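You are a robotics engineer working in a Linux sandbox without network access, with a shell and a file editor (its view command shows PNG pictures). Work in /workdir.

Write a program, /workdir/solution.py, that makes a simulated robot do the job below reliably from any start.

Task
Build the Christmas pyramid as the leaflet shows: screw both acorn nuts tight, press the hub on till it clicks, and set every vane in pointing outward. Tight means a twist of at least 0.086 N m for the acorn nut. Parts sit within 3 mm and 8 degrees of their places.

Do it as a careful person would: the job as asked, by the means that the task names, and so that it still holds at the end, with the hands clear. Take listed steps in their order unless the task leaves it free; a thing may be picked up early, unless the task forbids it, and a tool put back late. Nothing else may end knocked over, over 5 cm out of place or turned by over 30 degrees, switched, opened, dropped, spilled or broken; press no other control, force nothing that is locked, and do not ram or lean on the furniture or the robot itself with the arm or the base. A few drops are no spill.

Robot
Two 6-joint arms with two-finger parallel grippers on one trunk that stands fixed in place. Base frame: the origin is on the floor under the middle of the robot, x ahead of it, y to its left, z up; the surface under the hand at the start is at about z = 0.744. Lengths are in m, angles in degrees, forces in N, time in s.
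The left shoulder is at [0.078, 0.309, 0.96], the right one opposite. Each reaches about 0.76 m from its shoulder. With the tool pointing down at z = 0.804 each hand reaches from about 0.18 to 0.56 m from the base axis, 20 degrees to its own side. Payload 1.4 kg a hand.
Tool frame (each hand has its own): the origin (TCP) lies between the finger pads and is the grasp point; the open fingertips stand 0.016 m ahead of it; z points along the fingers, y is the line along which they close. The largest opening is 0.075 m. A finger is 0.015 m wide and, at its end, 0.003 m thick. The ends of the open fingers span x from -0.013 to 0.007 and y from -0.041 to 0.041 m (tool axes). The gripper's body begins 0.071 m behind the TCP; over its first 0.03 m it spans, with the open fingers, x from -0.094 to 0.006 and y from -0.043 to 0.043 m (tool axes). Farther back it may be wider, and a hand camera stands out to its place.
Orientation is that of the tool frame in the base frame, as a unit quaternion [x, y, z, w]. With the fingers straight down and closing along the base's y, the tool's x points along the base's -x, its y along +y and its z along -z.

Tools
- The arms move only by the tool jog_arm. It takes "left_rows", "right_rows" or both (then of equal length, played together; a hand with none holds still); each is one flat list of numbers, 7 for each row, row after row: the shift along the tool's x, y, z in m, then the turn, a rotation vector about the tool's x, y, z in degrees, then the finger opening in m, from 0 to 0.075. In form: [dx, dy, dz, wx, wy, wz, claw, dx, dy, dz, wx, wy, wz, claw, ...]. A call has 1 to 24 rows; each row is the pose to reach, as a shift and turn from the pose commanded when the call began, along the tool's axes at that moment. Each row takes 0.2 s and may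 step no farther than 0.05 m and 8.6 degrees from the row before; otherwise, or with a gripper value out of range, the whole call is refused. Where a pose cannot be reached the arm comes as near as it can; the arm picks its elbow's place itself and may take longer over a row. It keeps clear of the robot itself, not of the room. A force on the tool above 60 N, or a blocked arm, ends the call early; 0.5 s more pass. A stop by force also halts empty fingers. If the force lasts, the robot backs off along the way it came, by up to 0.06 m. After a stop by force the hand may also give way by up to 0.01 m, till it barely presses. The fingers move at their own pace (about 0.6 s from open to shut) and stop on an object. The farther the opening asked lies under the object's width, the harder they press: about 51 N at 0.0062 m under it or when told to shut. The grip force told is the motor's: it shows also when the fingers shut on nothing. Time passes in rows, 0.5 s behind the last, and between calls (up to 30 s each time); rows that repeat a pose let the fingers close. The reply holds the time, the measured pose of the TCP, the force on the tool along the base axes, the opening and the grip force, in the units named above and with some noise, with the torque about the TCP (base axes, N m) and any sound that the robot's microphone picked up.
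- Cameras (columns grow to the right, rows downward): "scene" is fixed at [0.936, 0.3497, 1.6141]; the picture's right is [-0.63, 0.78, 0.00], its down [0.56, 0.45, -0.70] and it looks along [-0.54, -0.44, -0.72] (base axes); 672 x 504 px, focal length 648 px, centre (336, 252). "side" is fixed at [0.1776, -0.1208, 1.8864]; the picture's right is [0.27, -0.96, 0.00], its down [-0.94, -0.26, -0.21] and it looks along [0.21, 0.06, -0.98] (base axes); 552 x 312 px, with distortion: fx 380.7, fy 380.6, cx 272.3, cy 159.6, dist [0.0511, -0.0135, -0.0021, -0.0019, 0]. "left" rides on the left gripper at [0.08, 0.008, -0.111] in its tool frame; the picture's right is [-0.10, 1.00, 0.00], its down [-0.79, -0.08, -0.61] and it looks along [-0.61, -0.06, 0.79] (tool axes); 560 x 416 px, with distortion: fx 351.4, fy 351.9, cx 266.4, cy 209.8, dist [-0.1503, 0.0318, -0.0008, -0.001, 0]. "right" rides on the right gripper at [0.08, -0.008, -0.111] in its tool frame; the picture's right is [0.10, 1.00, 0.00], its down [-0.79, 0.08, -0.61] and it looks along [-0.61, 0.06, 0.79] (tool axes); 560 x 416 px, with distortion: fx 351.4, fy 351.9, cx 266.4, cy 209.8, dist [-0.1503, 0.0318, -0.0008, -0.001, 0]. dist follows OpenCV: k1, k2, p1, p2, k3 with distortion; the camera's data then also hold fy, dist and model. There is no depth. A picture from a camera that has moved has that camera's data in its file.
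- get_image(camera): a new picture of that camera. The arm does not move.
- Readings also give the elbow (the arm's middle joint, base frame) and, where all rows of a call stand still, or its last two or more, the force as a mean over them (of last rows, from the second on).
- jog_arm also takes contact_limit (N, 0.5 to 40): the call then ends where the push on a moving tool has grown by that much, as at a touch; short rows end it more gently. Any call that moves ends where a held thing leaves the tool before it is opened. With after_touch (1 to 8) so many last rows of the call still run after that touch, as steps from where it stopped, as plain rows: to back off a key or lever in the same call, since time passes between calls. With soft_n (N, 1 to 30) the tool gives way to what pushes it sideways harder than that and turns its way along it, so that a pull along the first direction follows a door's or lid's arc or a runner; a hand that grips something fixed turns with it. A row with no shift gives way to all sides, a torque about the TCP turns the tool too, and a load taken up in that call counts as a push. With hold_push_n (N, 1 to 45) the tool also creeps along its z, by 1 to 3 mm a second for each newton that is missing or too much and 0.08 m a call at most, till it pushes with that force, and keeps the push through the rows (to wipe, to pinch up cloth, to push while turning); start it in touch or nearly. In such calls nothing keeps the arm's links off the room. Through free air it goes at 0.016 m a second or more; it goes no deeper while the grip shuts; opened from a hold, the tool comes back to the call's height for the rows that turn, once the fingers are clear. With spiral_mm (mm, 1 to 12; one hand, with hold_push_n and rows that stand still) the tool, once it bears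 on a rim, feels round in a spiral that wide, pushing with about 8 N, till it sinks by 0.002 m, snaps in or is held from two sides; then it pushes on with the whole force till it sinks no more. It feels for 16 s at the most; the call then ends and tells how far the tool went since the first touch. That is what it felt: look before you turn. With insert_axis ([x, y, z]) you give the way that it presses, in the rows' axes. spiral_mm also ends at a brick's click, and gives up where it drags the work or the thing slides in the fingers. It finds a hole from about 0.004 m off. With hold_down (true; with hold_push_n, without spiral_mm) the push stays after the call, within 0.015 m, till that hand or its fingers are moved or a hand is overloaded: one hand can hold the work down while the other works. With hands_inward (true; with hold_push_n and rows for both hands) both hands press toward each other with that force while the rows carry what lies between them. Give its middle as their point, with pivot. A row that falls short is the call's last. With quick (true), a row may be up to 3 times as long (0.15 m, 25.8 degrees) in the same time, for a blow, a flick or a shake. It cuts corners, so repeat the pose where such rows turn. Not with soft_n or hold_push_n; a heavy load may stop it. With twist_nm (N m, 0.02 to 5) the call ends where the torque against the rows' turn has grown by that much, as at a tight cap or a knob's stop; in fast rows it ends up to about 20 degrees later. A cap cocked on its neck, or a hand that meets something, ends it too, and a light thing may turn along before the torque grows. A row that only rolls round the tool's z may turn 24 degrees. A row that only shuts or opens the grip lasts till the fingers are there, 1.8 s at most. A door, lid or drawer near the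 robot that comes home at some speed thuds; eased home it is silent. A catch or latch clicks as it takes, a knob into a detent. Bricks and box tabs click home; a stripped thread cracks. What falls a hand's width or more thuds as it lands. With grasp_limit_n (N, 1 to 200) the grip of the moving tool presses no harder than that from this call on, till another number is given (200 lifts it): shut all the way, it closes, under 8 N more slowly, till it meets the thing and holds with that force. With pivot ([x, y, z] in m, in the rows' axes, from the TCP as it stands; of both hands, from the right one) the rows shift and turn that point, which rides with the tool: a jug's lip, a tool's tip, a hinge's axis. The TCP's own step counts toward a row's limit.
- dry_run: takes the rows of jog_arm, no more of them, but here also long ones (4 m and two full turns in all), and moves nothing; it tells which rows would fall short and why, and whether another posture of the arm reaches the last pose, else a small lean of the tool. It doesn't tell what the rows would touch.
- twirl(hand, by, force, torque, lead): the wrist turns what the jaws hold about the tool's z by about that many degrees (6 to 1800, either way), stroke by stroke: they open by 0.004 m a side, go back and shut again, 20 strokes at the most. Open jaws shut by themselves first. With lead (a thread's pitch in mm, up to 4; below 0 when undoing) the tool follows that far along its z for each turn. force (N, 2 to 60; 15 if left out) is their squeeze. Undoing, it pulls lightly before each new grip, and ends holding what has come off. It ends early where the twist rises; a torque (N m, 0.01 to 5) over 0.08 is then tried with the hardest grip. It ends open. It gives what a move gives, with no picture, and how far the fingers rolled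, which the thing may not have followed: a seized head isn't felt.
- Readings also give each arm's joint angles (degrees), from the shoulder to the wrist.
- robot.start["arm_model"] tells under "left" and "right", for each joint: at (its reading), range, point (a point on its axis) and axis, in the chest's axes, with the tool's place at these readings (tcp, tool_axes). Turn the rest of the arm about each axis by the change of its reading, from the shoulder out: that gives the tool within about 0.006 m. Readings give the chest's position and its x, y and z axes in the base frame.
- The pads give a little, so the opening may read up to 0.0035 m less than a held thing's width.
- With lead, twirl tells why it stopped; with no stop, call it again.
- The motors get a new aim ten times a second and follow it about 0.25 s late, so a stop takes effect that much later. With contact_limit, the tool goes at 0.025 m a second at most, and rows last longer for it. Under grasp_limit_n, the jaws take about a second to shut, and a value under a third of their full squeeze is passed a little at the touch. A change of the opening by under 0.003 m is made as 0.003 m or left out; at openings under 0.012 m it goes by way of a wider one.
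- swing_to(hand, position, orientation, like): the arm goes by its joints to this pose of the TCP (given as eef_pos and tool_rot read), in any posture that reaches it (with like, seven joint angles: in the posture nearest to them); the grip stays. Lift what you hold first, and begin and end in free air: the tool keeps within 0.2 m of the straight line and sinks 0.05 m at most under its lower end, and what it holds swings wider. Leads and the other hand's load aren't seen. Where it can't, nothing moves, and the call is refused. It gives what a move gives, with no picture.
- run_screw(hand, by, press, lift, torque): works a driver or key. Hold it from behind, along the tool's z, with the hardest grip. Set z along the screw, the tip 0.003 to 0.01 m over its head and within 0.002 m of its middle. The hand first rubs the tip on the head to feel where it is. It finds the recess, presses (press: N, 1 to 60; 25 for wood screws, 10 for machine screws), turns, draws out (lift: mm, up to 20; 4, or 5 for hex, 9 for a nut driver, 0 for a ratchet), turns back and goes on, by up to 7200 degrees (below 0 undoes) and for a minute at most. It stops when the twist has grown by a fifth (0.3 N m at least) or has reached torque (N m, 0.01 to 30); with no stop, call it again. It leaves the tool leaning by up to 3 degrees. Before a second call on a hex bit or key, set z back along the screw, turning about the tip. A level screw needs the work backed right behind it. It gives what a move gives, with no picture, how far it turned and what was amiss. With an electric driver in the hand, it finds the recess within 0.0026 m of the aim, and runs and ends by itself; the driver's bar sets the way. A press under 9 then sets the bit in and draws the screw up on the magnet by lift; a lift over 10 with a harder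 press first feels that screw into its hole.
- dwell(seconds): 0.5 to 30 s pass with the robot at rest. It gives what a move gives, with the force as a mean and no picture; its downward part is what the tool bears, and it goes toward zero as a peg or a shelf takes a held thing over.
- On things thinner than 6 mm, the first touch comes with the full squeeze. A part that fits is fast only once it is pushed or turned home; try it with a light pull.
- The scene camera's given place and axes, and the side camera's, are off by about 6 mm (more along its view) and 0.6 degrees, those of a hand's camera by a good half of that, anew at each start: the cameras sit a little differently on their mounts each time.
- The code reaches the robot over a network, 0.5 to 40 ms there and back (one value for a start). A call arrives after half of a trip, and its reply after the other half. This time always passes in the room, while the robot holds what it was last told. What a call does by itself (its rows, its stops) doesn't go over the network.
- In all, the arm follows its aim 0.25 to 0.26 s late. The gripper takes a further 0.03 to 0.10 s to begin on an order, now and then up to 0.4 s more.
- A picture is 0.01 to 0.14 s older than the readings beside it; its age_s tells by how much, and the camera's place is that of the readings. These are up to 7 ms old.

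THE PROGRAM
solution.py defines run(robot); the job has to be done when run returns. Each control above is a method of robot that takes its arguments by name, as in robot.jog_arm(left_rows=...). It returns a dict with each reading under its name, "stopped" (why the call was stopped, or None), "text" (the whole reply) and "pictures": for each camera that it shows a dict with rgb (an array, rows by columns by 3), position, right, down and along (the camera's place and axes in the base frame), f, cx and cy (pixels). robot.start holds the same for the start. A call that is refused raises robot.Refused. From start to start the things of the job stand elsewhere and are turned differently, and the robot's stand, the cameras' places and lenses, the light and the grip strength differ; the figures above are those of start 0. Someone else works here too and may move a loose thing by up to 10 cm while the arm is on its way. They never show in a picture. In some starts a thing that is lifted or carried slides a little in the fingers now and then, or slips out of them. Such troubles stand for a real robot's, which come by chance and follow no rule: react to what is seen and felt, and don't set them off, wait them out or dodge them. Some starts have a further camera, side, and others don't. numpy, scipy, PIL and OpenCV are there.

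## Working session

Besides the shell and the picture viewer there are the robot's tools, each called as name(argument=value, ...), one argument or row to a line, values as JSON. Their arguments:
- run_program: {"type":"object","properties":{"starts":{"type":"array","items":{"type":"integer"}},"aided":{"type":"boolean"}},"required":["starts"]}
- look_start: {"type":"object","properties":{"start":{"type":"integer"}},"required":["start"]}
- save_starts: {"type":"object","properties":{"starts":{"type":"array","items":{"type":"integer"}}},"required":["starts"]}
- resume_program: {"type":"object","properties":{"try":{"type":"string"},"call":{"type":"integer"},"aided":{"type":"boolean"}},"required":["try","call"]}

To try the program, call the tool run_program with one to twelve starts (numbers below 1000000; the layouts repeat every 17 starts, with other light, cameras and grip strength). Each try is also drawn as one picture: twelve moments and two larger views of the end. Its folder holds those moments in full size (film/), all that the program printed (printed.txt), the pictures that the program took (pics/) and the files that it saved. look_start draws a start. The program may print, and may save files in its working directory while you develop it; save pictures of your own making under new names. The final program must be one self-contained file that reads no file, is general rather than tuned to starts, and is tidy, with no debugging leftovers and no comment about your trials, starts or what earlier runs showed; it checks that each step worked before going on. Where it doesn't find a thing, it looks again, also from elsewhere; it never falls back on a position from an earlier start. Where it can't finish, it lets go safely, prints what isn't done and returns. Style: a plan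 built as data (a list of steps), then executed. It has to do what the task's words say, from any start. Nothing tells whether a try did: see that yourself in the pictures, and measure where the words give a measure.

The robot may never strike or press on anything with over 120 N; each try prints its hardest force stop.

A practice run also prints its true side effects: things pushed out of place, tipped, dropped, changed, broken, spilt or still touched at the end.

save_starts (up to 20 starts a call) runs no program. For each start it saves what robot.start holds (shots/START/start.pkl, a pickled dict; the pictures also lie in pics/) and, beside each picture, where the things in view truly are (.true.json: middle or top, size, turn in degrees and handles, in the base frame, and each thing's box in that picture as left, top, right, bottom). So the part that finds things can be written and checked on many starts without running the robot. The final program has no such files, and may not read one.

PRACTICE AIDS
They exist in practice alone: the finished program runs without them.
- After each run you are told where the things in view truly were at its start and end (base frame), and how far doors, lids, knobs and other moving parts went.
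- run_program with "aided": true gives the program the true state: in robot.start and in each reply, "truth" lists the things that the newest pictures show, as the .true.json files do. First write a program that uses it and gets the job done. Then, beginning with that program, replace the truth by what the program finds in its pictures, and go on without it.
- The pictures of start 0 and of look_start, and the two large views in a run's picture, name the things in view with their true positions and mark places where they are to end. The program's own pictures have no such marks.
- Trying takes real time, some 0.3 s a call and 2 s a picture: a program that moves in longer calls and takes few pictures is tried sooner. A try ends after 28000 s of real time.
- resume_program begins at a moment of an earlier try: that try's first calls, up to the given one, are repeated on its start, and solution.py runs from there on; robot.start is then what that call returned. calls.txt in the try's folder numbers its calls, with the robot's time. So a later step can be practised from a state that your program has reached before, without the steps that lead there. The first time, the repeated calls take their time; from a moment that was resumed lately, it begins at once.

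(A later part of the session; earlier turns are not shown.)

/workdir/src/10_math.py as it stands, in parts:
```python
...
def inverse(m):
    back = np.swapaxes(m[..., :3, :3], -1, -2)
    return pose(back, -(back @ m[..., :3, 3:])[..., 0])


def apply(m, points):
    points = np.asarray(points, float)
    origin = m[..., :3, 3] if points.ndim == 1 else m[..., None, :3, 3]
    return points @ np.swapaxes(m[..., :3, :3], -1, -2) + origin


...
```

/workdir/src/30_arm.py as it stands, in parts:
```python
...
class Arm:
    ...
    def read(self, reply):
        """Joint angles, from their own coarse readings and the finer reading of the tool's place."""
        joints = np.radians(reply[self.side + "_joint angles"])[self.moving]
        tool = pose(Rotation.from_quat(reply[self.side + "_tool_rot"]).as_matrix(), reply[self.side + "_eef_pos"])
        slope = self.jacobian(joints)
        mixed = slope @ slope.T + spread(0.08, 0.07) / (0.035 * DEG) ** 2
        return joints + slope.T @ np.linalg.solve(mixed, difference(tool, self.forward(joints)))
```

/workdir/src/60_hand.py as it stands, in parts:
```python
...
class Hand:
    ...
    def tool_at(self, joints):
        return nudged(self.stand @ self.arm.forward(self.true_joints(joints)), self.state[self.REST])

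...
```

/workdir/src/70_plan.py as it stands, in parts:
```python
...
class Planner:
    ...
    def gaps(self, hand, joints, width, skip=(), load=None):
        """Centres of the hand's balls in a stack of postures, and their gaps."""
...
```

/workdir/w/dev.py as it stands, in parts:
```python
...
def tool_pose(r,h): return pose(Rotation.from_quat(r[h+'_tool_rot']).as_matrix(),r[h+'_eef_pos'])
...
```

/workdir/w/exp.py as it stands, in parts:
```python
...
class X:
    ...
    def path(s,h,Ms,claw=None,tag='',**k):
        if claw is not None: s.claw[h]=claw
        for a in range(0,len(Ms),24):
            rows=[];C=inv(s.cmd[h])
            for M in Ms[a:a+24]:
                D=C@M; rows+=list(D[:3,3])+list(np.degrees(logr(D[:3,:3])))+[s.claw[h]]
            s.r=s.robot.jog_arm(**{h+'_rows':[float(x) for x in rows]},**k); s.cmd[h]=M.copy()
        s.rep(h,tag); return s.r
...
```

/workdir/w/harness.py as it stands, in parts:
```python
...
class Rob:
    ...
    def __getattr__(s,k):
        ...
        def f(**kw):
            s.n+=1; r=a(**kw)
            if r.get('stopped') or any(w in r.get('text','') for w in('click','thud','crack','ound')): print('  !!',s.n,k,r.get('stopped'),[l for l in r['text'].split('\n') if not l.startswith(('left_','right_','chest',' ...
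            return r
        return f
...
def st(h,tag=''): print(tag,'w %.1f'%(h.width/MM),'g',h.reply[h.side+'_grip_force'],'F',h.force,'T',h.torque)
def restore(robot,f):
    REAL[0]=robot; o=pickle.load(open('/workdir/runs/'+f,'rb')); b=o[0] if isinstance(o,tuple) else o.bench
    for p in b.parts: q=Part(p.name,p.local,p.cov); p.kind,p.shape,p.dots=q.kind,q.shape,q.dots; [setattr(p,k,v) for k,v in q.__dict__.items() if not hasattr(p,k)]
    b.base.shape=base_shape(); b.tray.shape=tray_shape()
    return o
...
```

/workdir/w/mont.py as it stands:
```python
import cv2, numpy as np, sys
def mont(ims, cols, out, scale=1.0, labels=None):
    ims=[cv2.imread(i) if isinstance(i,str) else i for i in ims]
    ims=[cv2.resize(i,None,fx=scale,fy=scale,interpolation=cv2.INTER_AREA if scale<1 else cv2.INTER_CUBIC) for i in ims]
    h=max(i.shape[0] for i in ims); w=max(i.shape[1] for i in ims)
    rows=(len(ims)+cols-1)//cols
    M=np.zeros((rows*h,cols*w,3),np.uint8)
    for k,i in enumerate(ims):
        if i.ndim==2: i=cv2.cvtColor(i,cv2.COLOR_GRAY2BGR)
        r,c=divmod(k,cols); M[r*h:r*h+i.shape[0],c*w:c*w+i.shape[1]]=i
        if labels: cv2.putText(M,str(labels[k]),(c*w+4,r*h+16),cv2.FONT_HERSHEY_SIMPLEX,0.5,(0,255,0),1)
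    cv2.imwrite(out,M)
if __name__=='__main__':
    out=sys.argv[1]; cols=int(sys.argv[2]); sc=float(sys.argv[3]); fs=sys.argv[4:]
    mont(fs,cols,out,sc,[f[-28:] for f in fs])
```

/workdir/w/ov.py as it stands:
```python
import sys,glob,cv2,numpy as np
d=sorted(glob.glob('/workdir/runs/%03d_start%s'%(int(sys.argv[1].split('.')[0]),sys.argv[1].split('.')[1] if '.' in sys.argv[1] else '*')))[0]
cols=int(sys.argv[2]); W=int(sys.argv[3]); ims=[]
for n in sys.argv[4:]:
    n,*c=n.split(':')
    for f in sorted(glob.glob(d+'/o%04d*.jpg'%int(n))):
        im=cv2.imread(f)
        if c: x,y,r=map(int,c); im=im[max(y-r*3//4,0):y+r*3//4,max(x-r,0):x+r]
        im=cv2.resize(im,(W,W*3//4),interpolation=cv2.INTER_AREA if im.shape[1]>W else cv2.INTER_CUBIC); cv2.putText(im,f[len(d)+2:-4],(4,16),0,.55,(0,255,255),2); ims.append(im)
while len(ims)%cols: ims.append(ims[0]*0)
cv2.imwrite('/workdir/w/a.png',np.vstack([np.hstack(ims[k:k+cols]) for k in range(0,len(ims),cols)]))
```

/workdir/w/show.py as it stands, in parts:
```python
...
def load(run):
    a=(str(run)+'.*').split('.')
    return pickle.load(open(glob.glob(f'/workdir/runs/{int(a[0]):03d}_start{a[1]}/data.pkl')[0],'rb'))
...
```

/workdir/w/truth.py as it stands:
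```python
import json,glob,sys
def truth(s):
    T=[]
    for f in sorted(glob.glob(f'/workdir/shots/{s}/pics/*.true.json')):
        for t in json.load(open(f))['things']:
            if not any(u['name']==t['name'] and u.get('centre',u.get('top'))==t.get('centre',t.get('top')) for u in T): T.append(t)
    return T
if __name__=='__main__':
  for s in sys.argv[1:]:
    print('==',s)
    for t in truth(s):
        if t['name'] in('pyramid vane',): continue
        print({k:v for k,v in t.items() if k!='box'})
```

resume_program(
  try="015_start22",
  call=52,
)

```text
start 22: the program crashed; ended at 99 s after 0 calls; force stops 0; side effects: none; picture: runs/017_start22/film.png
truly, at the start (base frame, m): carousel with spindle middle [0.452, 0.184, 0.825], turned -60.0 degrees; turned angel middle [0.424, 0.4, 0.759], turned 21.0 degrees; turned spruce middle [0.412, 0.326, 0.771], turned 71.0 degrees; turned pillar middle [0.472, 0.284, 0.82], turned -90.0 degrees; turned pillar middle [0.471, 0.344, 0.82], turned -90.0 degrees; cross beam middle [0.224, -0.016, 0.76], turned -90.0 degrees; pyramid vane middle [0.435, -0.196, 0.772], turned 0.0 degrees; pyramid vane middle [0.435, -0.276, 0.772], turned 0.0 degrees; pyramid vane middle [0.435, -0.356, 0.772], turned 0.0 degrees; pyramid vane middle [0.285, -0.196, 0.772], turned 0.0 degrees; pyramid vane middle [0.285, -0.276, 0.772], turned 0.0 degrees; pyramid vane middle [0.285, -0.356, 0.772], turned 0.0 degrees; wax tea light middle [0.247, 0.134, 0.755], turned -90.0 degrees; wax tea light middle [0.19, 0.215, 0.75], turned 166.0 degrees; wax tea light middle [0.247, 0.274, 0.755], turned -90.0 degrees; wax tea light middle [0.264, 0.347, 0.755], turned -18.0 degrees
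truly, at the end (base frame, m): carousel with spindle middle [0.382, -0.015, 0.846], turned 105.0 degrees; turned angel middle [0.424, 0.4, 0.759], turned 21.0 degrees; turned spruce middle [0.412, 0.326, 0.771], turned 71.0 degrees; turned pillar middle [0.472, 0.284, 0.82], turned -90.0 degrees; turned pillar middle [0.471, 0.344, 0.82], turned -90.0 degrees; cross beam middle [0.224, -0.016, 0.76], turned -90.0 degrees; pyramid vane middle [0.435, -0.196, 0.772], turned 0.0 degrees; pyramid vane middle [0.435, -0.276, 0.772], turned 0.0 degrees; pyramid vane middle [0.435, -0.356, 0.772], turned 0.0 degrees; pyramid vane middle [0.285, -0.196, 0.772], turned 0.0 degrees; pyramid vane middle [0.285, -0.276, 0.772], turned 0.0 degrees; pyramid vane middle [0.285, -0.356, 0.772], turned 0.0 degrees; wax tea light middle [0.247, 0.134, 0.755], turned -90.0 degrees; wax tea light middle [0.19, 0.215, 0.75], turned 166.0 degrees; wax tea light middle [0.247, 0.274, 0.755], turned -90.0 degrees; wax tea light middle [0.264, 0.347, 0.755], turned -18.0 degrees
Traceback (most recent call last):
  File "solution.py", line 5, in run
    b,P,H=restore(robot,'015_start22/ck_52.pkl'); L,R=b.hands
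          ~~~~~~~^^^^^^^^^^^^^^^^^^^^^^^^^^^^^^^
  File "/workdir/w/harness.py", line 57, in restore
    REAL[0]=robot; o=pickle.load(open('/workdir/runs/'+f,'rb')); b=o[0] if isinstance(o,tuple) else o.bench
                     ~~~~~~~~~~~^^^^^^^^^^^^^^^^^^^^^^^^^^^^^^^
TypeError: Kind.__new__() missing 1 required positional argument: 'grips'
```

```bash
cd /workdir && cat $(ls -d runs/* | tail -1)/log.txt | cut -c1-170
```

```text
(no output)
```

```bash
cd /workdir && python3 - <<'E'
s=open('w/harness.py').read()
s=s.replace("def restore(","""class _Any:
    def __new__(c,*a): return object.__new__(c)
class _U(pickle.Unpickler):
    def find_class(s,m,n): return _Any if n in('Kind','Grip','Hold') else super().find_class(m,n)
def restore(""").replace("o=pickle.load(open('/workdir/runs/'+f,'rb'))","o=_U(open('/workdir/runs/'+f,'rb')).load()")
open('w/harness.py','w').write(s)
E
```

```text
(no output)
```

resume_program(
  try="015_start22",
  call=52,
)

```text
start 22: the program ran to its end; ended at 400 s after 144 calls; force stops 0; side effects: none; picture: runs/018_start22/film.png
truly, at the start (base frame, m): carousel with spindle middle [0.452, 0.184, 0.825], turned -60.0 degrees; turned angel middle [0.424, 0.4, 0.759], turned 21.0 degrees; turned spruce middle [0.412, 0.326, 0.771], turned 71.0 degrees; turned pillar middle [0.472, 0.284, 0.82], turned -90.0 degrees; turned pillar middle [0.471, 0.344, 0.82], turned -90.0 degrees; cross beam middle [0.224, -0.016, 0.76], turned -90.0 degrees; pyramid vane middle [0.435, -0.196, 0.772], turned 0.0 degrees; pyramid vane middle [0.435, -0.276, 0.772], turned 0.0 degrees; pyramid vane middle [0.435, -0.356, 0.772], turned 0.0 degrees; pyramid vane middle [0.285, -0.196, 0.772], turned 0.0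 degrees; pyramid vane middle [0.285, -0.276, 0.772], turned 0.0 degrees; pyramid vane middle [0.285, -0.356, 0.772], turned 0.0 degrees; wax tea light middle [0.247, 0.134, 0.755], turned -90.0 degrees; wax tea light middle [0.19, 0.215, 0.75], turned 166.0 degrees; wax tea light middle [0.247, 0.274, 0.755], turned -90.0 degrees; wax tea light middle [0.264, 0.347, 0.755], turned -18.0 degrees
truly, at the end (base frame, m): carousel with spindle middle [0.383, -0.027, 0.846], turned 112.0 degrees; turned angel middle [0.411, -0.016, 0.795], turned 6.0 degrees; turned spruce middle [0.362, -0.028, 0.79], turned 162.0 degrees; turned pillar middle [0.383, -0.09, 0.836], turned -90.0 degrees; turned pillar middle [0.471, 0.344, 0.82], turned -90.0 degrees; cross beam middle [0.224, -0.016, 0.76], turned -90.0 degrees; pyramid vane middle [0.435, -0.196, 0.772], turned 0.0 degrees; pyramid vane middle [0.435, -0.276, 0.772], turned 0.0 degrees; pyramid vane middle [0.435, -0.356, 0.772], turned 0.0 degrees; pyramid vane middle [0.285, -0.196, 0.772], turned 0.0 degrees; pyramid vane middle [0.285, -0.276, 0.772], turned 0.0 degrees; pyramid vane middle [0.285, -0.356, 0.772], turned 0.0 degrees; wax tea light middle [0.243, 0.137, 0.755], turned -102.0 degrees; wax tea light middle [0.189, 0.215, 0.75], turned 166.0 degrees; wax tea light middle [0.446, -0.066, 0.773], turned -19.0 degrees; wax tea light middle [0.264, 0.347, 0.755], turned -18.0 degrees
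```

```bash
cd /workdir && cat $(ls -d runs/* | tail -1)/log.txt | cut -c1-170
```

```text
== spruce (0, 0, 21) -14 1.7976394204376287
  look 56 left q 0.78 [ 0.47  2.1   0.1   0.02 -0.08 -0.06]
  measure spruce q 0.58 120 [ 0.98  0.18  0.06  0.04  0.05 -0.  ] sd [0.14 0.16 0.29 0.28 0.27 0.  ]
picked w 22.2 g 20.5 F [ 0.3  1.3 -1. ] T [-0.01  0.    0.01]
  look 64 left q 0.82 [-0.19 -0.87  0.61  0.01 -0.17  0.13]
  measure spruce q 0.71 85 [-0.67 -0.06  0.11  0.04  0.17  0.  ] sd [0.39 0.31 0.65 0.67 0.7  0.99]
  measure carousel q 0.76 722 [-0.24  0.05  0.19 -0.73  0.19  0.2 ] sd [0.04 0.05 0.14 0.07 0.02 0.18]
poised 5 [-0.82  0.28  8.99 -0.03  0.01  0.19]
  look 73 right q 0.82 [-2.48  0.78  0.48 -0.28  0.34  0.44]
  measure spruce q 0.84 27 [-0.57  0.71 -0.29  0.12  0.02  0.03] sd [0.72 1.03 1.01 0.97 0.97 1.  ]
observer [-0.82  0.28  9.   -0.03  0.01  0.19]
z 3 [-0.2  -0.17  8.27 -0.17 -0.09  0.23] w 21.8 g 26.9 F [-0.1  0.6  0.6] T [0.   0.   0.01]
z -2 [-0.38  0.14  8.36 -0.09 -0.04  0.22] w 21.8 g 26.7 F [ 0.5 -0.8  0.6] T [ 0.04  0.03 -0.02]
pressed [-6.44 -2.21  7.8  -0.96  1.59  0.91] w 21.8 g 27.1 F [0.7 0.3 1. ] T [-0.01  0.    0.02]
  look 77 right q 0.82 [-0.34  0.07  0.18 -0.06 -0.02  0.02]
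  measure spruce q 0.81 28 [-0.26  0.28 -0.1   0.09  0.    0.02] sd [0.72 1.05 0.99 0.97 0.97 1.  ]
observer [-6.43 -2.21  7.81 -0.96  1.59  0.91]
  look 80 right q 0.85 [-0.17  0.06  0.07 -0.04 -0.02  0.02]
  look 81 left q 0.83 [-0.09 -1.29 -0.19 -0.15  0.01 -0.12]
  measure spruce q 0.70 179 [-0.5   0.33 -0.5  -0.2   1.66  0.  ] sd [0.29 0.23 0.28 0.57 0.72 2.  ]
final [6.28 1.25 7.33] [ 0.    0.66 57.29]
CHECKPOINT 85
== angel (0, 0, 17) -7 1.7393415975477153
  look 90 left q 0.79 [ 0.76  1.22 -0.1  -0.08 -0.02  0.28]
  measure angel q 0.80 81 [ 1.09 -0.29  0.03  0.03  0.01  0.  ] sd [0.16 0.2  0.29 0.26 0.25 0.  ]
picked w 23.0 g 21.5 F [-0.7 -0.1 -1.1] T [ 0.02 -0.01  0.02]
  look 97 left q 0.76 [-0.84 -2.69  1.43  0.13 -0.24 -0.3 ]
  measure angel q 0.67 93 [ 0.38 -1.23 -0.63 -1.18 -0.38 -0.06] sd [0.37 0.21 0.72 0.4  0.53 1.  ]
  measure carousel q 0.66 631 [-0.18 -0.34 -0.01  0.57 -0.11 -5.91] sd [0.06 0.06 0.15 0.09 0.03 0.34]
poised 5 [ 0.25 -0.62 14.33 -0.09 -0.24 -0.01]
  look 105 right q 0.81 [ 2.39 -1.02 -0.79  0.27 -0.1  -0.29]
  measure angel q 0.76 65 [-0.13 -0.21  0.41  0.2  -0.07  0.03] sd [1.25 0.56 0.51 0.69 0.93 1.  ]
observer [ 0.25 -0.62 14.33 -0.09 -0.24 -0.01]
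z 3 [ 0.65 -0.86  8.95 -0.15 -0.32  0.05] w 23.0 g 21.4 F [-0.9 -0.5  0.5] T [0.02 0.01 0.02]
z -2 [ 0.3  -0.89  3.57 -0.21 -0.3   0.07] w 23.0 g 21.0 F [-0.7  0.   1.1] T [ 0.03  0.02 -0.01]
pressed [-1.17  4.9   0.21  1.26 -0.17  0.2 ] w 23.0 g 21.0 F [-1.1  0.7  1.4] T [-0.01  0.02  0.02]
  look 109 right q 0.82 [-0.01 -0.05 -0.05  0.02 -0.    0.  ]
  measure angel q 0.74 44 [ 0.01  0.38  1.03 -0.34 -0.23 -0.04] sd [1.29 0.66 0.58 0.8  0.96 1.  ]
observer [-1.17  4.93  0.21  1.26 -0.17  0.2 ]
  look 112 right q 0.82 [ 0.02 -0.03 -0.02  0.01  0.    0.01]
  look 113 left q 0.77 [-0.98  0.   -0.89  0.17  0.1  -0.07]
  measure angel q 0.68 122 [-0.09 -0.31  0.48  0.79 -0.15  0.  ] sd [0.3  0.27 0.39 0.52 0.56 2.  ]
final [ 0.65 -5.47 -0.35] [-0.16 -1.01 57.29]
CHECKPOINT 115
== tea light (0, 0, 15.5) -7 5.005343856586056
  look 119 left q 0.75 [ 2.09  0.99 -0.01 -0.25  0.25  0.23]
  measure tea light q 0.75 129 [ 0.74 -2.44 -0.21  0.02 -0.02  0.  ] sd [0.12 0.14 0.27 0.28 0.29 0.  ]
  !! 123 jog_arm stopped in row 3 (left hand): the held thing left the tool; the commanded pose is now the measured one ["left joints allow a turn about the tool's z of: 
picked w 28.9 g 0.1 F [-1.1  0.4 -1.5] T [ 0.   -0.03 -0.06]
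  look 126 left q 0.71 [-1.69  1.38  0.58 -0.05 -0.16  0.02]
  measure tea light q 0.50 122 [  5.43   1.96   0.87   3.37 -12.78   0.46] sd [0.29 0.19 0.66 0.94 0.7  0.98]
poised 5 [ 0.41  0.2   4.75 -0.02 -0.02  0.02]
  look 134 right q 0.80 [-0.47  0.07  0.42 -0.06  0.22 -0.16]
  measure tea light q 0.26 69 [ 0.42  1.44 -1.46 -0.25  0.29 -0.07] sd [1.24 0.68 0.66 0.92 0.92 0.99]
observer [ 0.41  0.2   4.75 -0.02 -0.02  0.02]
z 2 [-0.16  0.63  0.33  0.1   0.19 -0.06] w 0.0 g 12.1 F [ 0.6 -0.3 -0.1] T [ 0.    0.01 -0.01]
z -2 [ 1.08 -0.18 -2.88 -0.06 -0.08 -0.02] w 0.0 g 12.2 F [0.7 0.3 0. ] T [ 0.02  0.03 -0.02]
pressed [ 4.2  -0.64 -4.79 -0.13 -0.86 -0.15] w 0.0 g 12.2 F [-0.8  0.7  3.8] T [ 0.   -0.01  0.02]
  look 138 right q 0.81 [-0.04  0.03  0.15 -0.    0.03 -0.03]
  measure tea light q 0.64 40 [ 4.34  2.61  6.08 -0.05 -1.44 -0.12] sd [1.22 0.72 0.66 0.9  0.87 0.98]
observer [ 4.26 -0.63 -4.89 -0.13 -0.86 -0.15]
  look 141 right q 0.21 [ 0.    0.01 -0.   -0.   -0.    0.  ]
  look 142 left q 0.13 [ 0.7  -0.29 -0.43  0.06  0.03  0.  ]
  measure tea light q 0.00 0 [ 3.2  -5.24 -3.85  0.76  1.16  0.04] sd [2. 2. 2. 2. 2. 2.]
final [  0.74  -5.23 -12.86] [-1.02 -1.19 57.27]
CHECKPOINT 144
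== tea light (0, 0, 15.5) -21 5.640221848710647
  look 147 left q 0.72 [ 1.56 -0.09  1.24 -0.09 -0.18  0.08]
  measure tea light q 0.78 117 [ 0.79 -1.22  0.02 -0.02 -0.07  0.  ] sd [0.11 0.12 0.27 0.29 0.29 0.  ]
picked w 37.1 g 10.7 F [-0.5 -0.8 -0.3] T [-0.03 -0.01  0.03]
  look 154 left q 0.12 [-0.69 -0.13 -1.13  0.09  0.1  -0.06]
  measure tea light q 0.87 108 [-1.15 -0.24 -0.78  0.46 -5.26  0.09] sd [0.26 0.22 0.37 1.08 0.76 0.98]
poised 4 [0.27 0.58 6.64 0.07 0.03 0.06]
  look 160 right q 0.30 [-2.35  4.61  3.25  0.88  0.23  0.56]
  measure tea light q 0.52 55 [-2.6   3.08 -3.28  0.46  0.34  0.23] sd [1.25 0.78 0.47 0.91 0.84 0.98]
observer [0.26 0.57 6.64 0.07 0.03 0.06]
z 2 [ 0.83  0.25  4.98 -0.04 -0.16  0.06] w 36.7 g 10.1 F [-0.4  0.8  1.3] T [0.03 0.02 0.02]
z -2 [ 1.21 -1.49  4.41 -0.6  -0.13  0.04] w 36.7 g 10.2 F [-0.9  1.4  1.5] T [ 0.03 -0.03 -0.02]
pressed [ 1.33 -0.66  3.8  -0.29 -0.18  0.09] w 36.7 g 10.7 F [0.2 0.5 3.4] T [-0.08  0.04  0.01]
  look 164 right q 0.32 [ 0.08  0.11  0.28  0.04  0.16 -0.01]
  measure tea light q 0.49 54 [-2.14  1.94 -4.19  0.39  0.41  0.19] sd [1.25 0.82 0.47 0.93 0.83 0.98]
observer [ 1.32 -0.65  3.77 -0.29 -0.18  0.09]
  look 167 right q 0.25 [ 0.02 -0.03 -0.03 -0.01 -0.   -0.  ]
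  look 168 left q 0.21 [-0.   -0.   -0.01  0.    0.   -0.  ]
  measure tea light q 0.62 156 [-3.02 -4.5   1.   -0.98 -0.74  0.02] sd [0.31 0.32 0.32 1.26 1.21 2.  ]
final [-1.87 -0.93  7.61] [-1.15  1.82 57.26]
CHECKPOINT 169
== pillar (0, 0, 112) 21 0.8576836305995461
  look 173 left q 0.61 [ 0.39  0.66 -0.01  0.16 -0.26  0.06]
  measure pillar q 0.79 284 [ 0.79 -0.21  0.03 -0.15 -0.29 -0.01] sd [0.21 0.22 0.27 0.12 0.12 3.  ]
picked w 19.5 g 26.6 F [-0.3  0.4 -1. ] T [ 0.01  0.03 -0.03]
  look 180 left q 0.25 [-0.28 -0.49  0.1  -0.11  0.16 -0.1 ]
  measure pillar q 0.72 305 [ 0.37 -0.78  0.05  0.21  0.26 -0.27] sd [0.16 0.1  0.45 0.37 0.23 0.92]
poised 5 [-0.31  0.28 13.4   0.01  0.02  0.12]
  look 188 right q 0.57 [ 2.07  4.63 -2.21 -0.54 -0.33  0.41]
  measure pillar q 0.71 167 [ 6.91  4.26 -4.37  0.3   0.37 -0.15] sd [0.25 0.92 0.71 0.79 0.22 0.97]
observer [-0.33  0.28 13.41  0.01  0.02  0.12]
z 9 [ 1.41 -1.49 12.69 -0.27 -0.27  0.02] w 19.5 g 26.3 F [ 0.3 -1.1  4.6] T [0.1  0.02 0.02]
z -2 [ 6.54 -7.5  12.44 -1.47 -1.3   0.01] w 19.5 g 26.7 F [0.5 0.3 5.4] T [0.11 0.   0.04]
pressed [ 6.85 -7.06 12.95 -1.38 -1.35  0.04] w 19.5 g 25.9 F [1.3 0.3 5.7] T [ 0.02 -0.01  0.02]
  look 192 right q 0.60 [ 0.11  0.76 -0.29 -0.1  -0.06 -0.  ]
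  measure pillar q 0.31 145 [-0.83  1.46 -1.75  0.06  1.28  0.03] sd [0.34 1.18 0.91 0.89 0.38 0.97]
observer [ 6.8  -7.01 12.95 -1.38 -1.35  0.04]
  look 195 right q 0.60 [-0.01  0.32 -0.14 -0.05 -0.03 -0.03]
  look 196 left q 0.31 [-0.95  0.48 -0.22  0.09  0.16  0.06]
  measure pillar q 0.53 505 [-3.37 -0.18  1.84 -3.17 -2.71  0.35] sd [0.18 0.18 0.17 0.15 0.16 1.86]
final [ 4.55 -6.28 16.73] [-3.14  3.66 57.09]
Traceback (most recent call last):
  File "solution.py", line 27, in run
    place('pillar',b.base,(0,-PILLAR_SPAN,BASE_TOP-TENON),4)
    ~~~~~^^^^^^^^^^^^^^^^^^^^^^^^^^^^^^^^^^^^^^^^^^^^^^^^^^^
  File "solution.py", line 21, in place
    H.release(h,hold.grip,host); part.built=True; vs=[b.look(o,[b.base]),b.look(h,[b.base])]; b.measure(part,vs,spread(2,2)); print('final',apply(inverse(S.pose),part.pos
                                                                                                                                                                          
  File "/workdir/src/70_plan.py", line 163, in park
    self.go(hand, pose(DOWN, hand.arm.foot * [1, 1.35, 1] + [0.21, 0, 0.08]))
    ~~~~~~~^^^^^^^^^^^^^^^^^^^^^^^^^^^^^^^^^^^^^^^^^^^^^^^^^^^^^^^^^^^^^^^^^^
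  File "/workdir/src/70_plan.py", line 140, in go
    corners, path = self.route(hand, goal), []
                    ~~~~~~~~~~^^^^^^^^^^^^
  File "/workdir/src/70_plan.py", line 132, in route
    raise Trouble(f"no clear way for the {hand.side} hand")
sol.Trouble: no clear way for the right hand
```

```bash
cd /workdir && python3 w/ov.py 18 4 490 64 73 81 97 109 113 119 126 138 142 154 180
```

```text
(no output)
```

View /workdir/w/a.png

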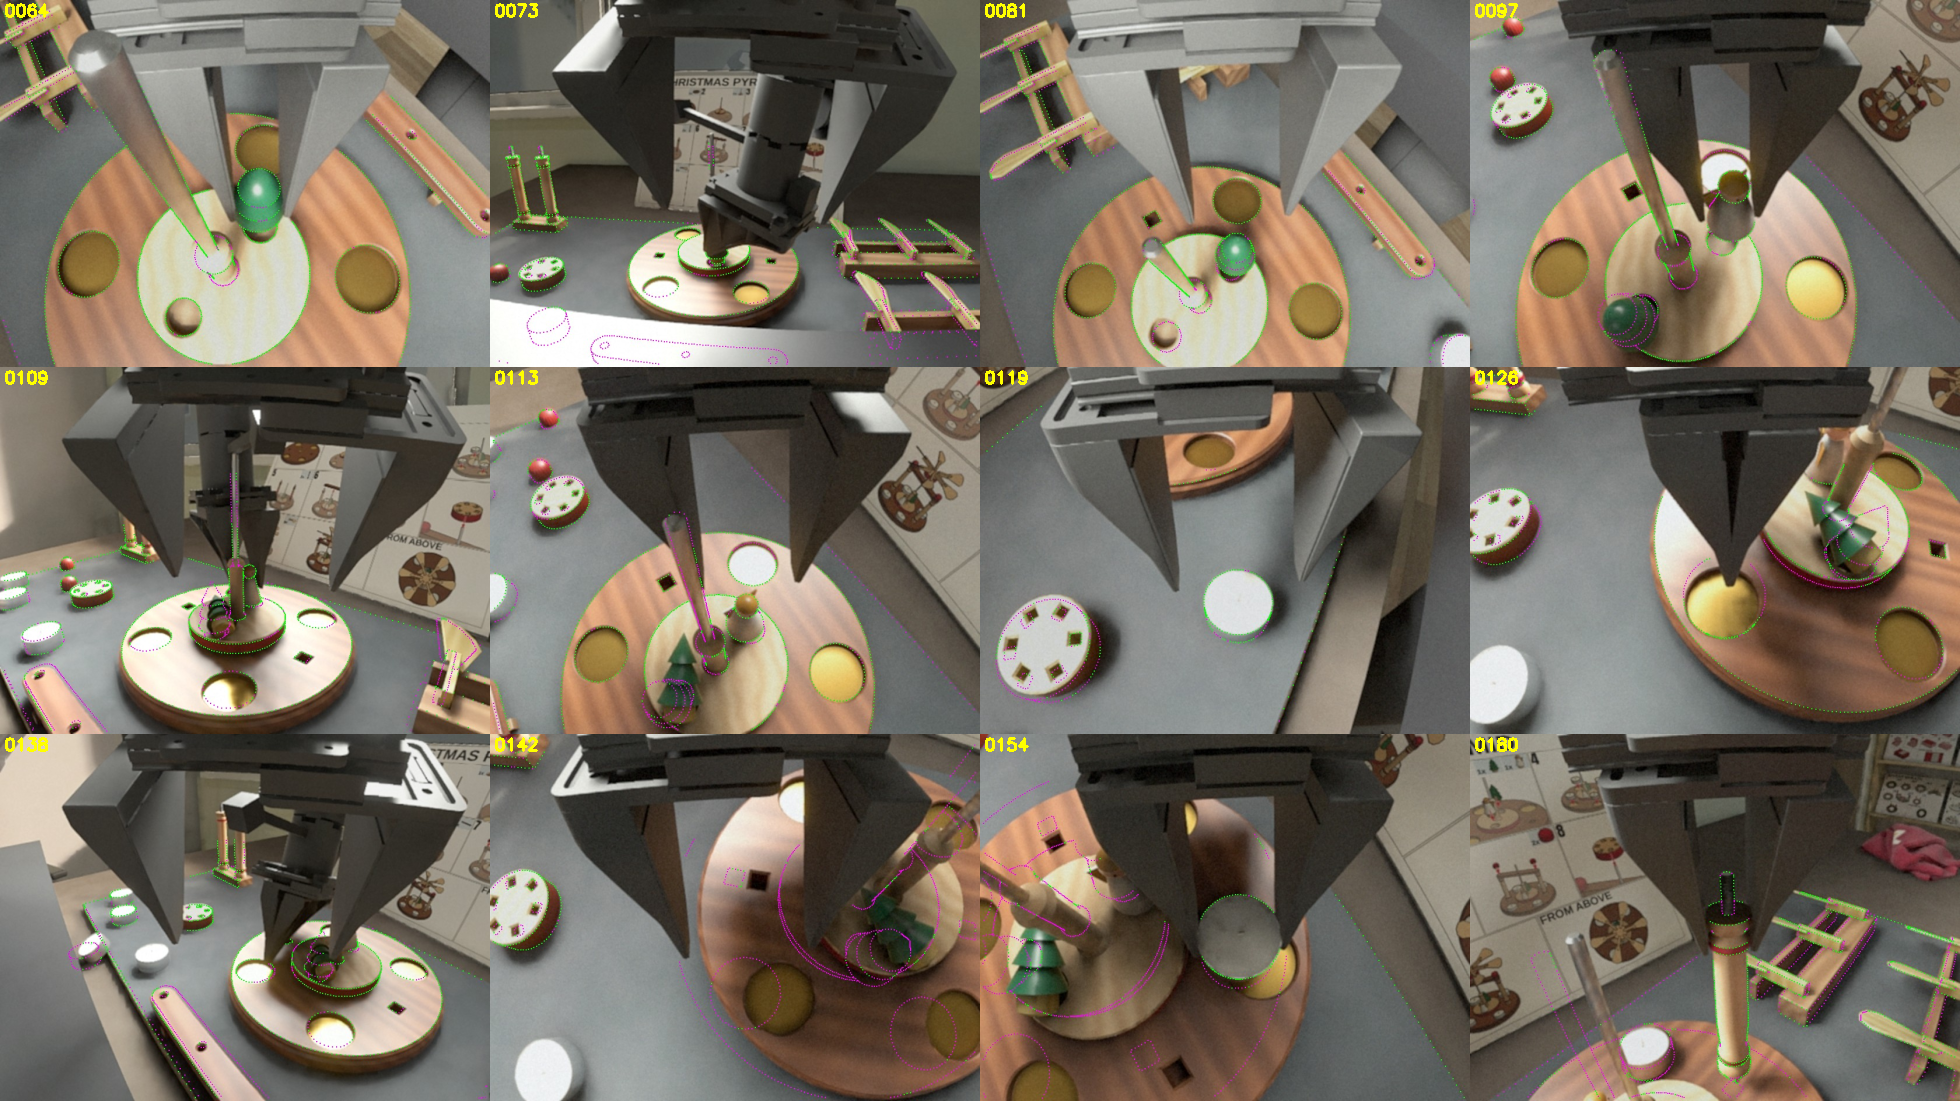

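```bash
cd /workdir && python3 - <<'E'
s=open('w/harness.py').read()
a=s.index("            if r.get('stopped')"); b=s.index("            return r")
s=s[:a]+"""            odd=[l for l in r.get('text','').split('\\n') if l and not l.startswith(('left_','right_','chest','t:','left joints allow','right joints allow'))]
            if odd and k!='get_image': print('  !!',s.n,k,odd)
"""+s[b:]
open('w/harness.py','w').write(s)
E
sed -n 70,78p runs/018_start22/calls.txt
cat > solution.py <<'E'
import sys; sys.path.insert(0,'/workdir/w')
from harness import *
def run(robot):
    sys.stdout=open('log.txt','w',buffering=1)
    r=robot.dwell(seconds=.5); print(r['text']); T=tool_pose(r,'left'); d=T[:3,:3].T@-Z
    rows=[float(x) for k in(1,2,4,8) for x in(*d*k*MM,0,0,0,0)]
    print(robot.dry_run(left_rows=rows)); print(robot.jog_arm(left_rows=rows)['text'])
E
```

```text
70 145.3 s jog_arm
71 150.6 s jog_arm
72 152.1 s jog_arm
73 152.1 s get_image
74 153.5 s jog_arm
75 155.2 s jog_arm
76 156.8 s jog_arm
77 156.8 s get_image
78 158.2 s jog_arm
```

resume_program(
  try="018_start22",
  call=73,
)

```text
start 22: the program ran to its end; ended at 155 s after 3 calls; force stops 0; side effects: py tree is still touched; picture: runs/019_start22/film.png
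truly, at the start (base frame, m): carousel with spindle middle [0.452, 0.184, 0.825], turned -60.0 degrees; turned angel middle [0.424, 0.4, 0.759], turned 21.0 degrees; turned spruce middle [0.412, 0.326, 0.771], turned 71.0 degrees; turned pillar middle [0.472, 0.284, 0.82], turned -90.0 degrees; turned pillar middle [0.471, 0.344, 0.82], turned -90.0 degrees; cross beam middle [0.224, -0.016, 0.76], turned -90.0 degrees; pyramid vane middle [0.435, -0.196, 0.772], turned 0.0 degrees; pyramid vane middle [0.435, -0.276, 0.772], turned 0.0 degrees; pyramid vane middle [0.435, -0.356, 0.772], turned 0.0 degrees; pyramid vane middle [0.285, -0.196, 0.772], turned 0.0 degrees; pyramid vane middle [0.285, -0.276, 0.772], turned 0.0 degrees; pyramid vane middle [0.285, -0.356, 0.772], turned 0.0 degrees; wax tea light middle [0.247, 0.134, 0.755], turned -90.0 degrees; wax tea light middle [0.19, 0.215, 0.75], turned 166.0 degrees; wax tea light middle [0.247, 0.274, 0.755], turned -90.0 degrees; wax tea light middle [0.264, 0.347, 0.755], turned -18.0 degrees
truly, at the end (base frame, m): carousel with spindle middle [0.382, -0.015, 0.846], turned 100.0 degrees; turned angel middle [0.424, 0.4, 0.759], turned 21.0 degrees; turned spruce middle [0.353, -0.023, 0.804], turned -166.0 degrees; turned pillar middle [0.472, 0.284, 0.82], turned -90.0 degrees; turned pillar middle [0.471, 0.344, 0.82], turned -90.0 degrees; cross beam middle [0.224, -0.016, 0.76], turned -90.0 degrees; pyramid vane middle [0.435, -0.196, 0.772], turned 0.0 degrees; pyramid vane middle [0.435, -0.276, 0.772], turned 0.0 degrees; pyramid vane middle [0.435, -0.356, 0.772], turned 0.0 degrees; pyramid vane middle [0.285, -0.196, 0.772], turned 0.0 degrees; pyramid vane middle [0.285, -0.276,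 0.772], turned 0.0 degrees; pyramid vane middle [0.285, -0.356, 0.772], turned 0.0 degrees; wax tea light middle [0.247, 0.134, 0.755], turned -90.0 degrees; wax tea light middle [0.19, 0.215, 0.75], turned 166.0 degrees; wax tea light middle [0.247, 0.274, 0.755], turned -90.0 degrees; wax tea light middle [0.264, 0.347, 0.755], turned -18.0 degrees
```

```bash
cd /workdir && cat $(ls -d runs/* | tail -1)/log.txt | cut -c1-1500
```

```text
t: 153.1
left_eef_pos: [0.3555, -0.0179, 0.8094]
left_tool_rot: [0.867, 0.486, 0.087, -0.068]
left_ft_force: [0.4, -0.2, 0.7]
left_mean force: [0.44, 0.09, 0.25]
left_wrist_torque: [0.0, 0.01, -0.02]
left_gripper_width: 0.0218
left_grip_force: 26.8
left_joint angles: [56.3, 54.7, 0.0, 66.8, 65.6, 100.5, -64.5]
left_elbow: [0.191, 0.1039, 1.113]
right_eef_pos: [0.1619, -0.0535, 0.9372]
right_tool_rot: [0.036, 0.954, 0.052, 0.292]
right_ft_force: [-0.1, -0.5, 0.2]
right_mean force: [-0.36, -0.04, 0.36]
right_wrist_torque: [-0.03, 0.0, -0.02]
right_gripper_width: 0.0749
right_grip_force: 0.0
right_joint angles: [78.9, -10.9, 0.0, 125.8, 52.5, 122.4, 79.6]
right_elbow: [0.054, -0.329, 1.2189]
chest position: [0.0001, -0.0, 0.96]
chest axes: [[1.0, 0.0, 0.0], [0.0, 1.0, 0.0], [0.0, 0.0, 1.0]]
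{'stopped': None, 'text': 'left hand would fall short: row 4 (row 4: the arm would meet the other arm; short by 0.005 m and 0.0 degrees; no clear posture reaches the last pose from here; it does with the tool turned by [-8.0, -12.0, -3.0] degrees about the base axes)', 'left hand would fall short': 'row 4 (row 4: the arm would meet the other arm; short by 0.005 m and 0.0 degrees; no clear posture reaches the last pose from here; it does with the tool turned by [-8.0, -12.0, -3.0] degrees about the base axes)', 'pictures': {}}
t: 154.5
left_eef_pos: [0.3556, -0.018, 0.8091]
left_tool_rot: [0.867, 0.486, 0.087, -0.067]
left_ft_force: [0.1, -0.1, 0.7]
left_wrist_torque: [-0.01, 0.02, 0.0]
left_gripper_width: 0.0218
left_grip_force: 26.9
left_joint angles: [56.3, 54.7, 0.0, 66.9, 65.5, 100.5, -64.5]
left_elbow: [0.191, 0.1039, 1.113]
left hand out of reach, approached as far as the arm can: row 4 (row 4: the arm would meet the other arm; short by 0.006 m and 0.0 degrees)
right_eef_pos: [0.1619, -0.0536, 0.9372]
right_tool_rot: [0.036, 0.954, 0.052, 0.292]
right_ft_force: [-1.3, 0.0, 0.8]
right_wrist_torque: [0.03, 0.02, -0.01]
right_gripper_width: 0.0749
right_grip_force: 0.0
right_joint angles: [78.9, -10.9, 0.0, 125.8, 52.6, 122.4, 79.6]
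right_elbow: [0.054, -0.329, 1.2189]
left joints allow a turn about the tool's z of: [50.0, -190.0]
chest position: [0.0001, -0.0, 0.96]
chest axes: [[1.0, 0.0, 0.0], [0.0, 1.0, 0.0], [0.0, 0.0, 1.0]]
```

```bash
cd /workdir && cat > w/t17.py <<'E'
from harness import *
b,P,H=restore(None,'015_start22/ck_52.pkl'); L,R=b.hands
def rd(f):
    o=[];f=open(f,'rb')
    try:
        while 1:o.append(pickle.load(f))
    except EOFError: return o
M=rd('runs/018_start22/moves.pkl')
for m in M[:34]:
    h=b.hands[m['side']=='right']; c,g=P.gaps(h,m['q'][None],.022); k=g.argmin()
    print(m['side'][0],(m['held'] or '-')[:3],m['n'],(m['q']-m['aim']-m['bias'])/DEG,m['lead'].round(1),(m['J']@(m['q']-m['aim']))[:3]/MM,'gap %.1f'%(g.min()/MM),(apply(inverse(h.tool_at(m['q'])),c[0,k])/MM).round())
E
python3 w/t17.py; python3 w/ov.py 18 2 900 73:440:300:220 138:440:300:240
```

```text
l - 26 [-0.17  0.24  0.49 -0.17  0.21 -0.11] [-1.  1.  1. -1.  1.  1.] [-3.34  0.37 -3.33] gap 14.0 [-12.  13.   6.]
l - 13 [ 0.   -0.09  0.35 -0.01  0.03 -0.07] [ 1.   1.   1.  -1.   0.1  1. ] [-1.18 -0.71  0.16] gap -1.5 [ -5. -13.  14.]
l spr 53 [-0.08  0.21 -0.4   0.14  0.11  0.03] [-1.  1. -1. -1.  1. -1.] [ 1.34 -1.17  0.89] gap 11.8 [ 5. 13. 14.]
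l spr 7 [-0.16  0.22  0.83 -0.31 -0.17 -0.18] [-1.  1.  1. -1. -1. -1.] [-1.64  2.99 -4.21] gap 8.2 [  46.    0. -122.]
l spr 8 [ 0.1  -0.06  0.25 -0.1   0.23  0.16] [ 1.  1.  1. -1.  1.  1.] [-0.47 -0.61  1.21] gap 9.1 [ 5. 13. 14.]
l spr 5 [ 0.18  0.07  0.06  0.14 -0.11 -0.08] [ 1.  1.  1. -1. -1. -1.] [-1.6  -1.2   0.38] gap 11.8 [  46.    0. -122.]
l spr 5 [-0.09 -0.09  0.21 -0.07  0.04 -0.12] [-1.   1.   1.  -1.   0.5 -0.1] [0.96 0.28 0.93] gap 10.4 [ 5. 13. 14.]
l spr 5 [-0.11 -0.04  0.44 -0.18 -0.03  0.27] [-1.   1.   1.  -1.   0.5  1. ] [-0.09  1.14 -0.62] gap 8.8 [ 5. 13. 14.]
r - 56 [  4.35 -12.31  -1.03  16.45   0.88   5.06] [-1.  1.  1. -1. -1. -1.] [-27.1  -45.09  45.73] gap 14.0 [ -85.   -7. -228.]
r - 50 [-0.05  0.05 -0.16 -0.02 -0.17  0.21] [-1.  1. -1. -1. -1. -1.] [ 0.84 -0.12 -0.66] gap 14.0 [185.  91.  34.]
l - 46 [-0.48 -2.08  1.36  0.84 -0.4   0.29] [-1.   1.   1.  -1.  -1.   0.5] [-4.93 -0.49 10.42] gap 14.0 [ 163.  329. -119.]
l - 15 [-0.48 -1.96  1.43  0.76 -0.06 -0.33] [ 1.   1.   1.  -1.   0.5  1. ] [-4.46  0.65  8.77] gap -0.2 [ -2. -13.  14.]
l ang 30 [ 0.06 -1.3  -0.28  1.04 -0.46  0.91] [ 1.  1. -1. -1. -1.  1.] [ 0.7  -4.43 11.96] gap 8.0 [ 5. 13. 14.]
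l ang 13 [-0.1  -1.05  0.18  1.13 -0.09  0.56] [ 0.7  1.   1.  -1.   1.   0.6] [-0.48  0.08  5.9 ] gap 5.0 [ 4. 14.  1.]
l ang 5 [-0.08 -1.16  0.55  0.77  0.01  0.37] [-0.5  1.   1.  -1.   0.4 -1. ] [-0.92  0.48  3.95] gap 5.4 [ 4. 14.  1.]
l ang 4 [-0.18 -1.25  0.28  0.83 -0.45  0.32] [-0.7  1.   1.  -1.  -1.  -1. ] [ 0.43 -0.85  5.67] gap 5.5 [ 4. 14.  1.]
l ang 4 [-0.17 -1.33  0.76  0.82 -0.11  0.34] [-0.7  1.   1.  -1.   1.  -0.8] [-1.09  1.3   2.7 ] gap 6.5 [ 5. 13. 14.]
l ang 5 [-0.05 -1.41  0.27  1.07 -0.12  0.37] [-0.7  1.   1.  -1.   0.3 -0.6] [ 0.08 -0.83  4.87] gap 7.1 [ 4. 14.  1.]
r - 32 [ 0.23  0.22 -0.09  0.04 -0.18  0.25] [ 1.   1.   1.  -1.  -0.3  1. ] [-1.35  0.9  -1.63] gap 11.1 [-84.  24. -58.]
r - 35 [ 0.04  0.01  0.27 -0.12  0.25 -0.13] [-1.  1. -1.  1.  1. -1.] [-1.14 -0.94 -1.6 ] gap 14.0 [180.  94.  35.]
l - 33 [ 0.44 -1.99  0.18  1.61 -0.13  0.98] [ 1. -1.  1. -1.  1. -1.] [-1.44 -2.59  5.64] gap 14.0 [ 241.  -77. -127.]
l - 9 [ 0.38 -2.02  0.13  1.78 -0.27  0.76] [-0.2  1.   1.  -1.   1.  -1. ] [-0.72 -2.37  5.67] gap 4.1 [ -5. -13.  14.]
l tea 23 [ 0.04  0.1  -0.6   0.52 -0.1  -0.07] [ 1.  1. -1.  1. -1.  1.] [ 3.86 -1.82 -4.4 ] gap 12.6 [-32. -32. -69.]
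l tea 18 [-0.12  0.21  0.34  0.01 -0.   -0.24] [-1.  1.  1. -1. -1. -1.] [ 0.06  2.34 -8.57] gap 6.3 [-21. -14.  -5.]
l tea 10 [-0.02  0.33 -0.05  0.07 -0.11  0.04] [-1.  1.  1. -1. -1.  1.] [ 0.86  0.05 -7.1 ] gap 5.9 [-16. -14.   1.]
l tea 9 [ 0.15  0.3   0.78 -0.24 -0.1   0.08] [ 0.6  1.   1.  -1.  -1.   1. ] [-3.26  1.2  -8.48] gap 7.2 [ -5. -13.  14.]
l tea 10 [ 0.11 -0.04  0.3  -0.16 -0.07  0.16] [ 0.6  1.   1.  -1.  -0.1  1. ] [ 0.54 -0.65 -4.04] gap 5.8 [ -8. -32. -69.]
l tea 8 [ 0.01  0.03  0.41 -0.18 -0.12  0.07] [ 0.6  1.   1.  -1.  -0.1  0.8] [ 0.35  0.23 -3.71] gap 6.3 [ -8. -32. -69.]
r - 30 [ 0.46  0.25  0.02 -0.3   0.08  0.37] [ 1. -1.  1. -1. -1.  1.] [-1.17  1.81 -1.03] gap 14.0 [ -45.   -0. -240.]
r - 30 [ 0.2  -0.35  0.92 -0.48  0.36  0.06] [-1.  1. -1.  1.  1. -1.] [-2.34  0.01 -2.26] gap 14.0 [179.  93.  32.]
l - 20 [ 0.07 -0.06  0.27 -0.01  0.11  0.04] [-1. -1.  1. -1.  1. -1.] [ 0.64  0.59 -1.31] gap 14.0 [232.  24. -86.]
l - 7 [ 0.09 -0.32  0.6  -0.14 -0.05 -0.07] [ 1.  1.  1. -1. -1.  1.] [-0.65  0.08 -0.58] gap -4.6 [ -5. -13.  14.]
l tea 35 [ 0.02 -0.35  0.92 -0.5   0.03 -0.01] [ 1.  1.  1. -1. -1.  1.] [ 0.34  0.52 -1.62] gap 14.0 [-8. 13. 10.]
l tea 9 [ 0.06  0.05 -0.05  0.51  0.06 -0.12] [-1.  1.  1. -1. -1. -1.] [-0.3   0.38 -0.68] gap 9.0 [ -5. -13.  14.]
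```

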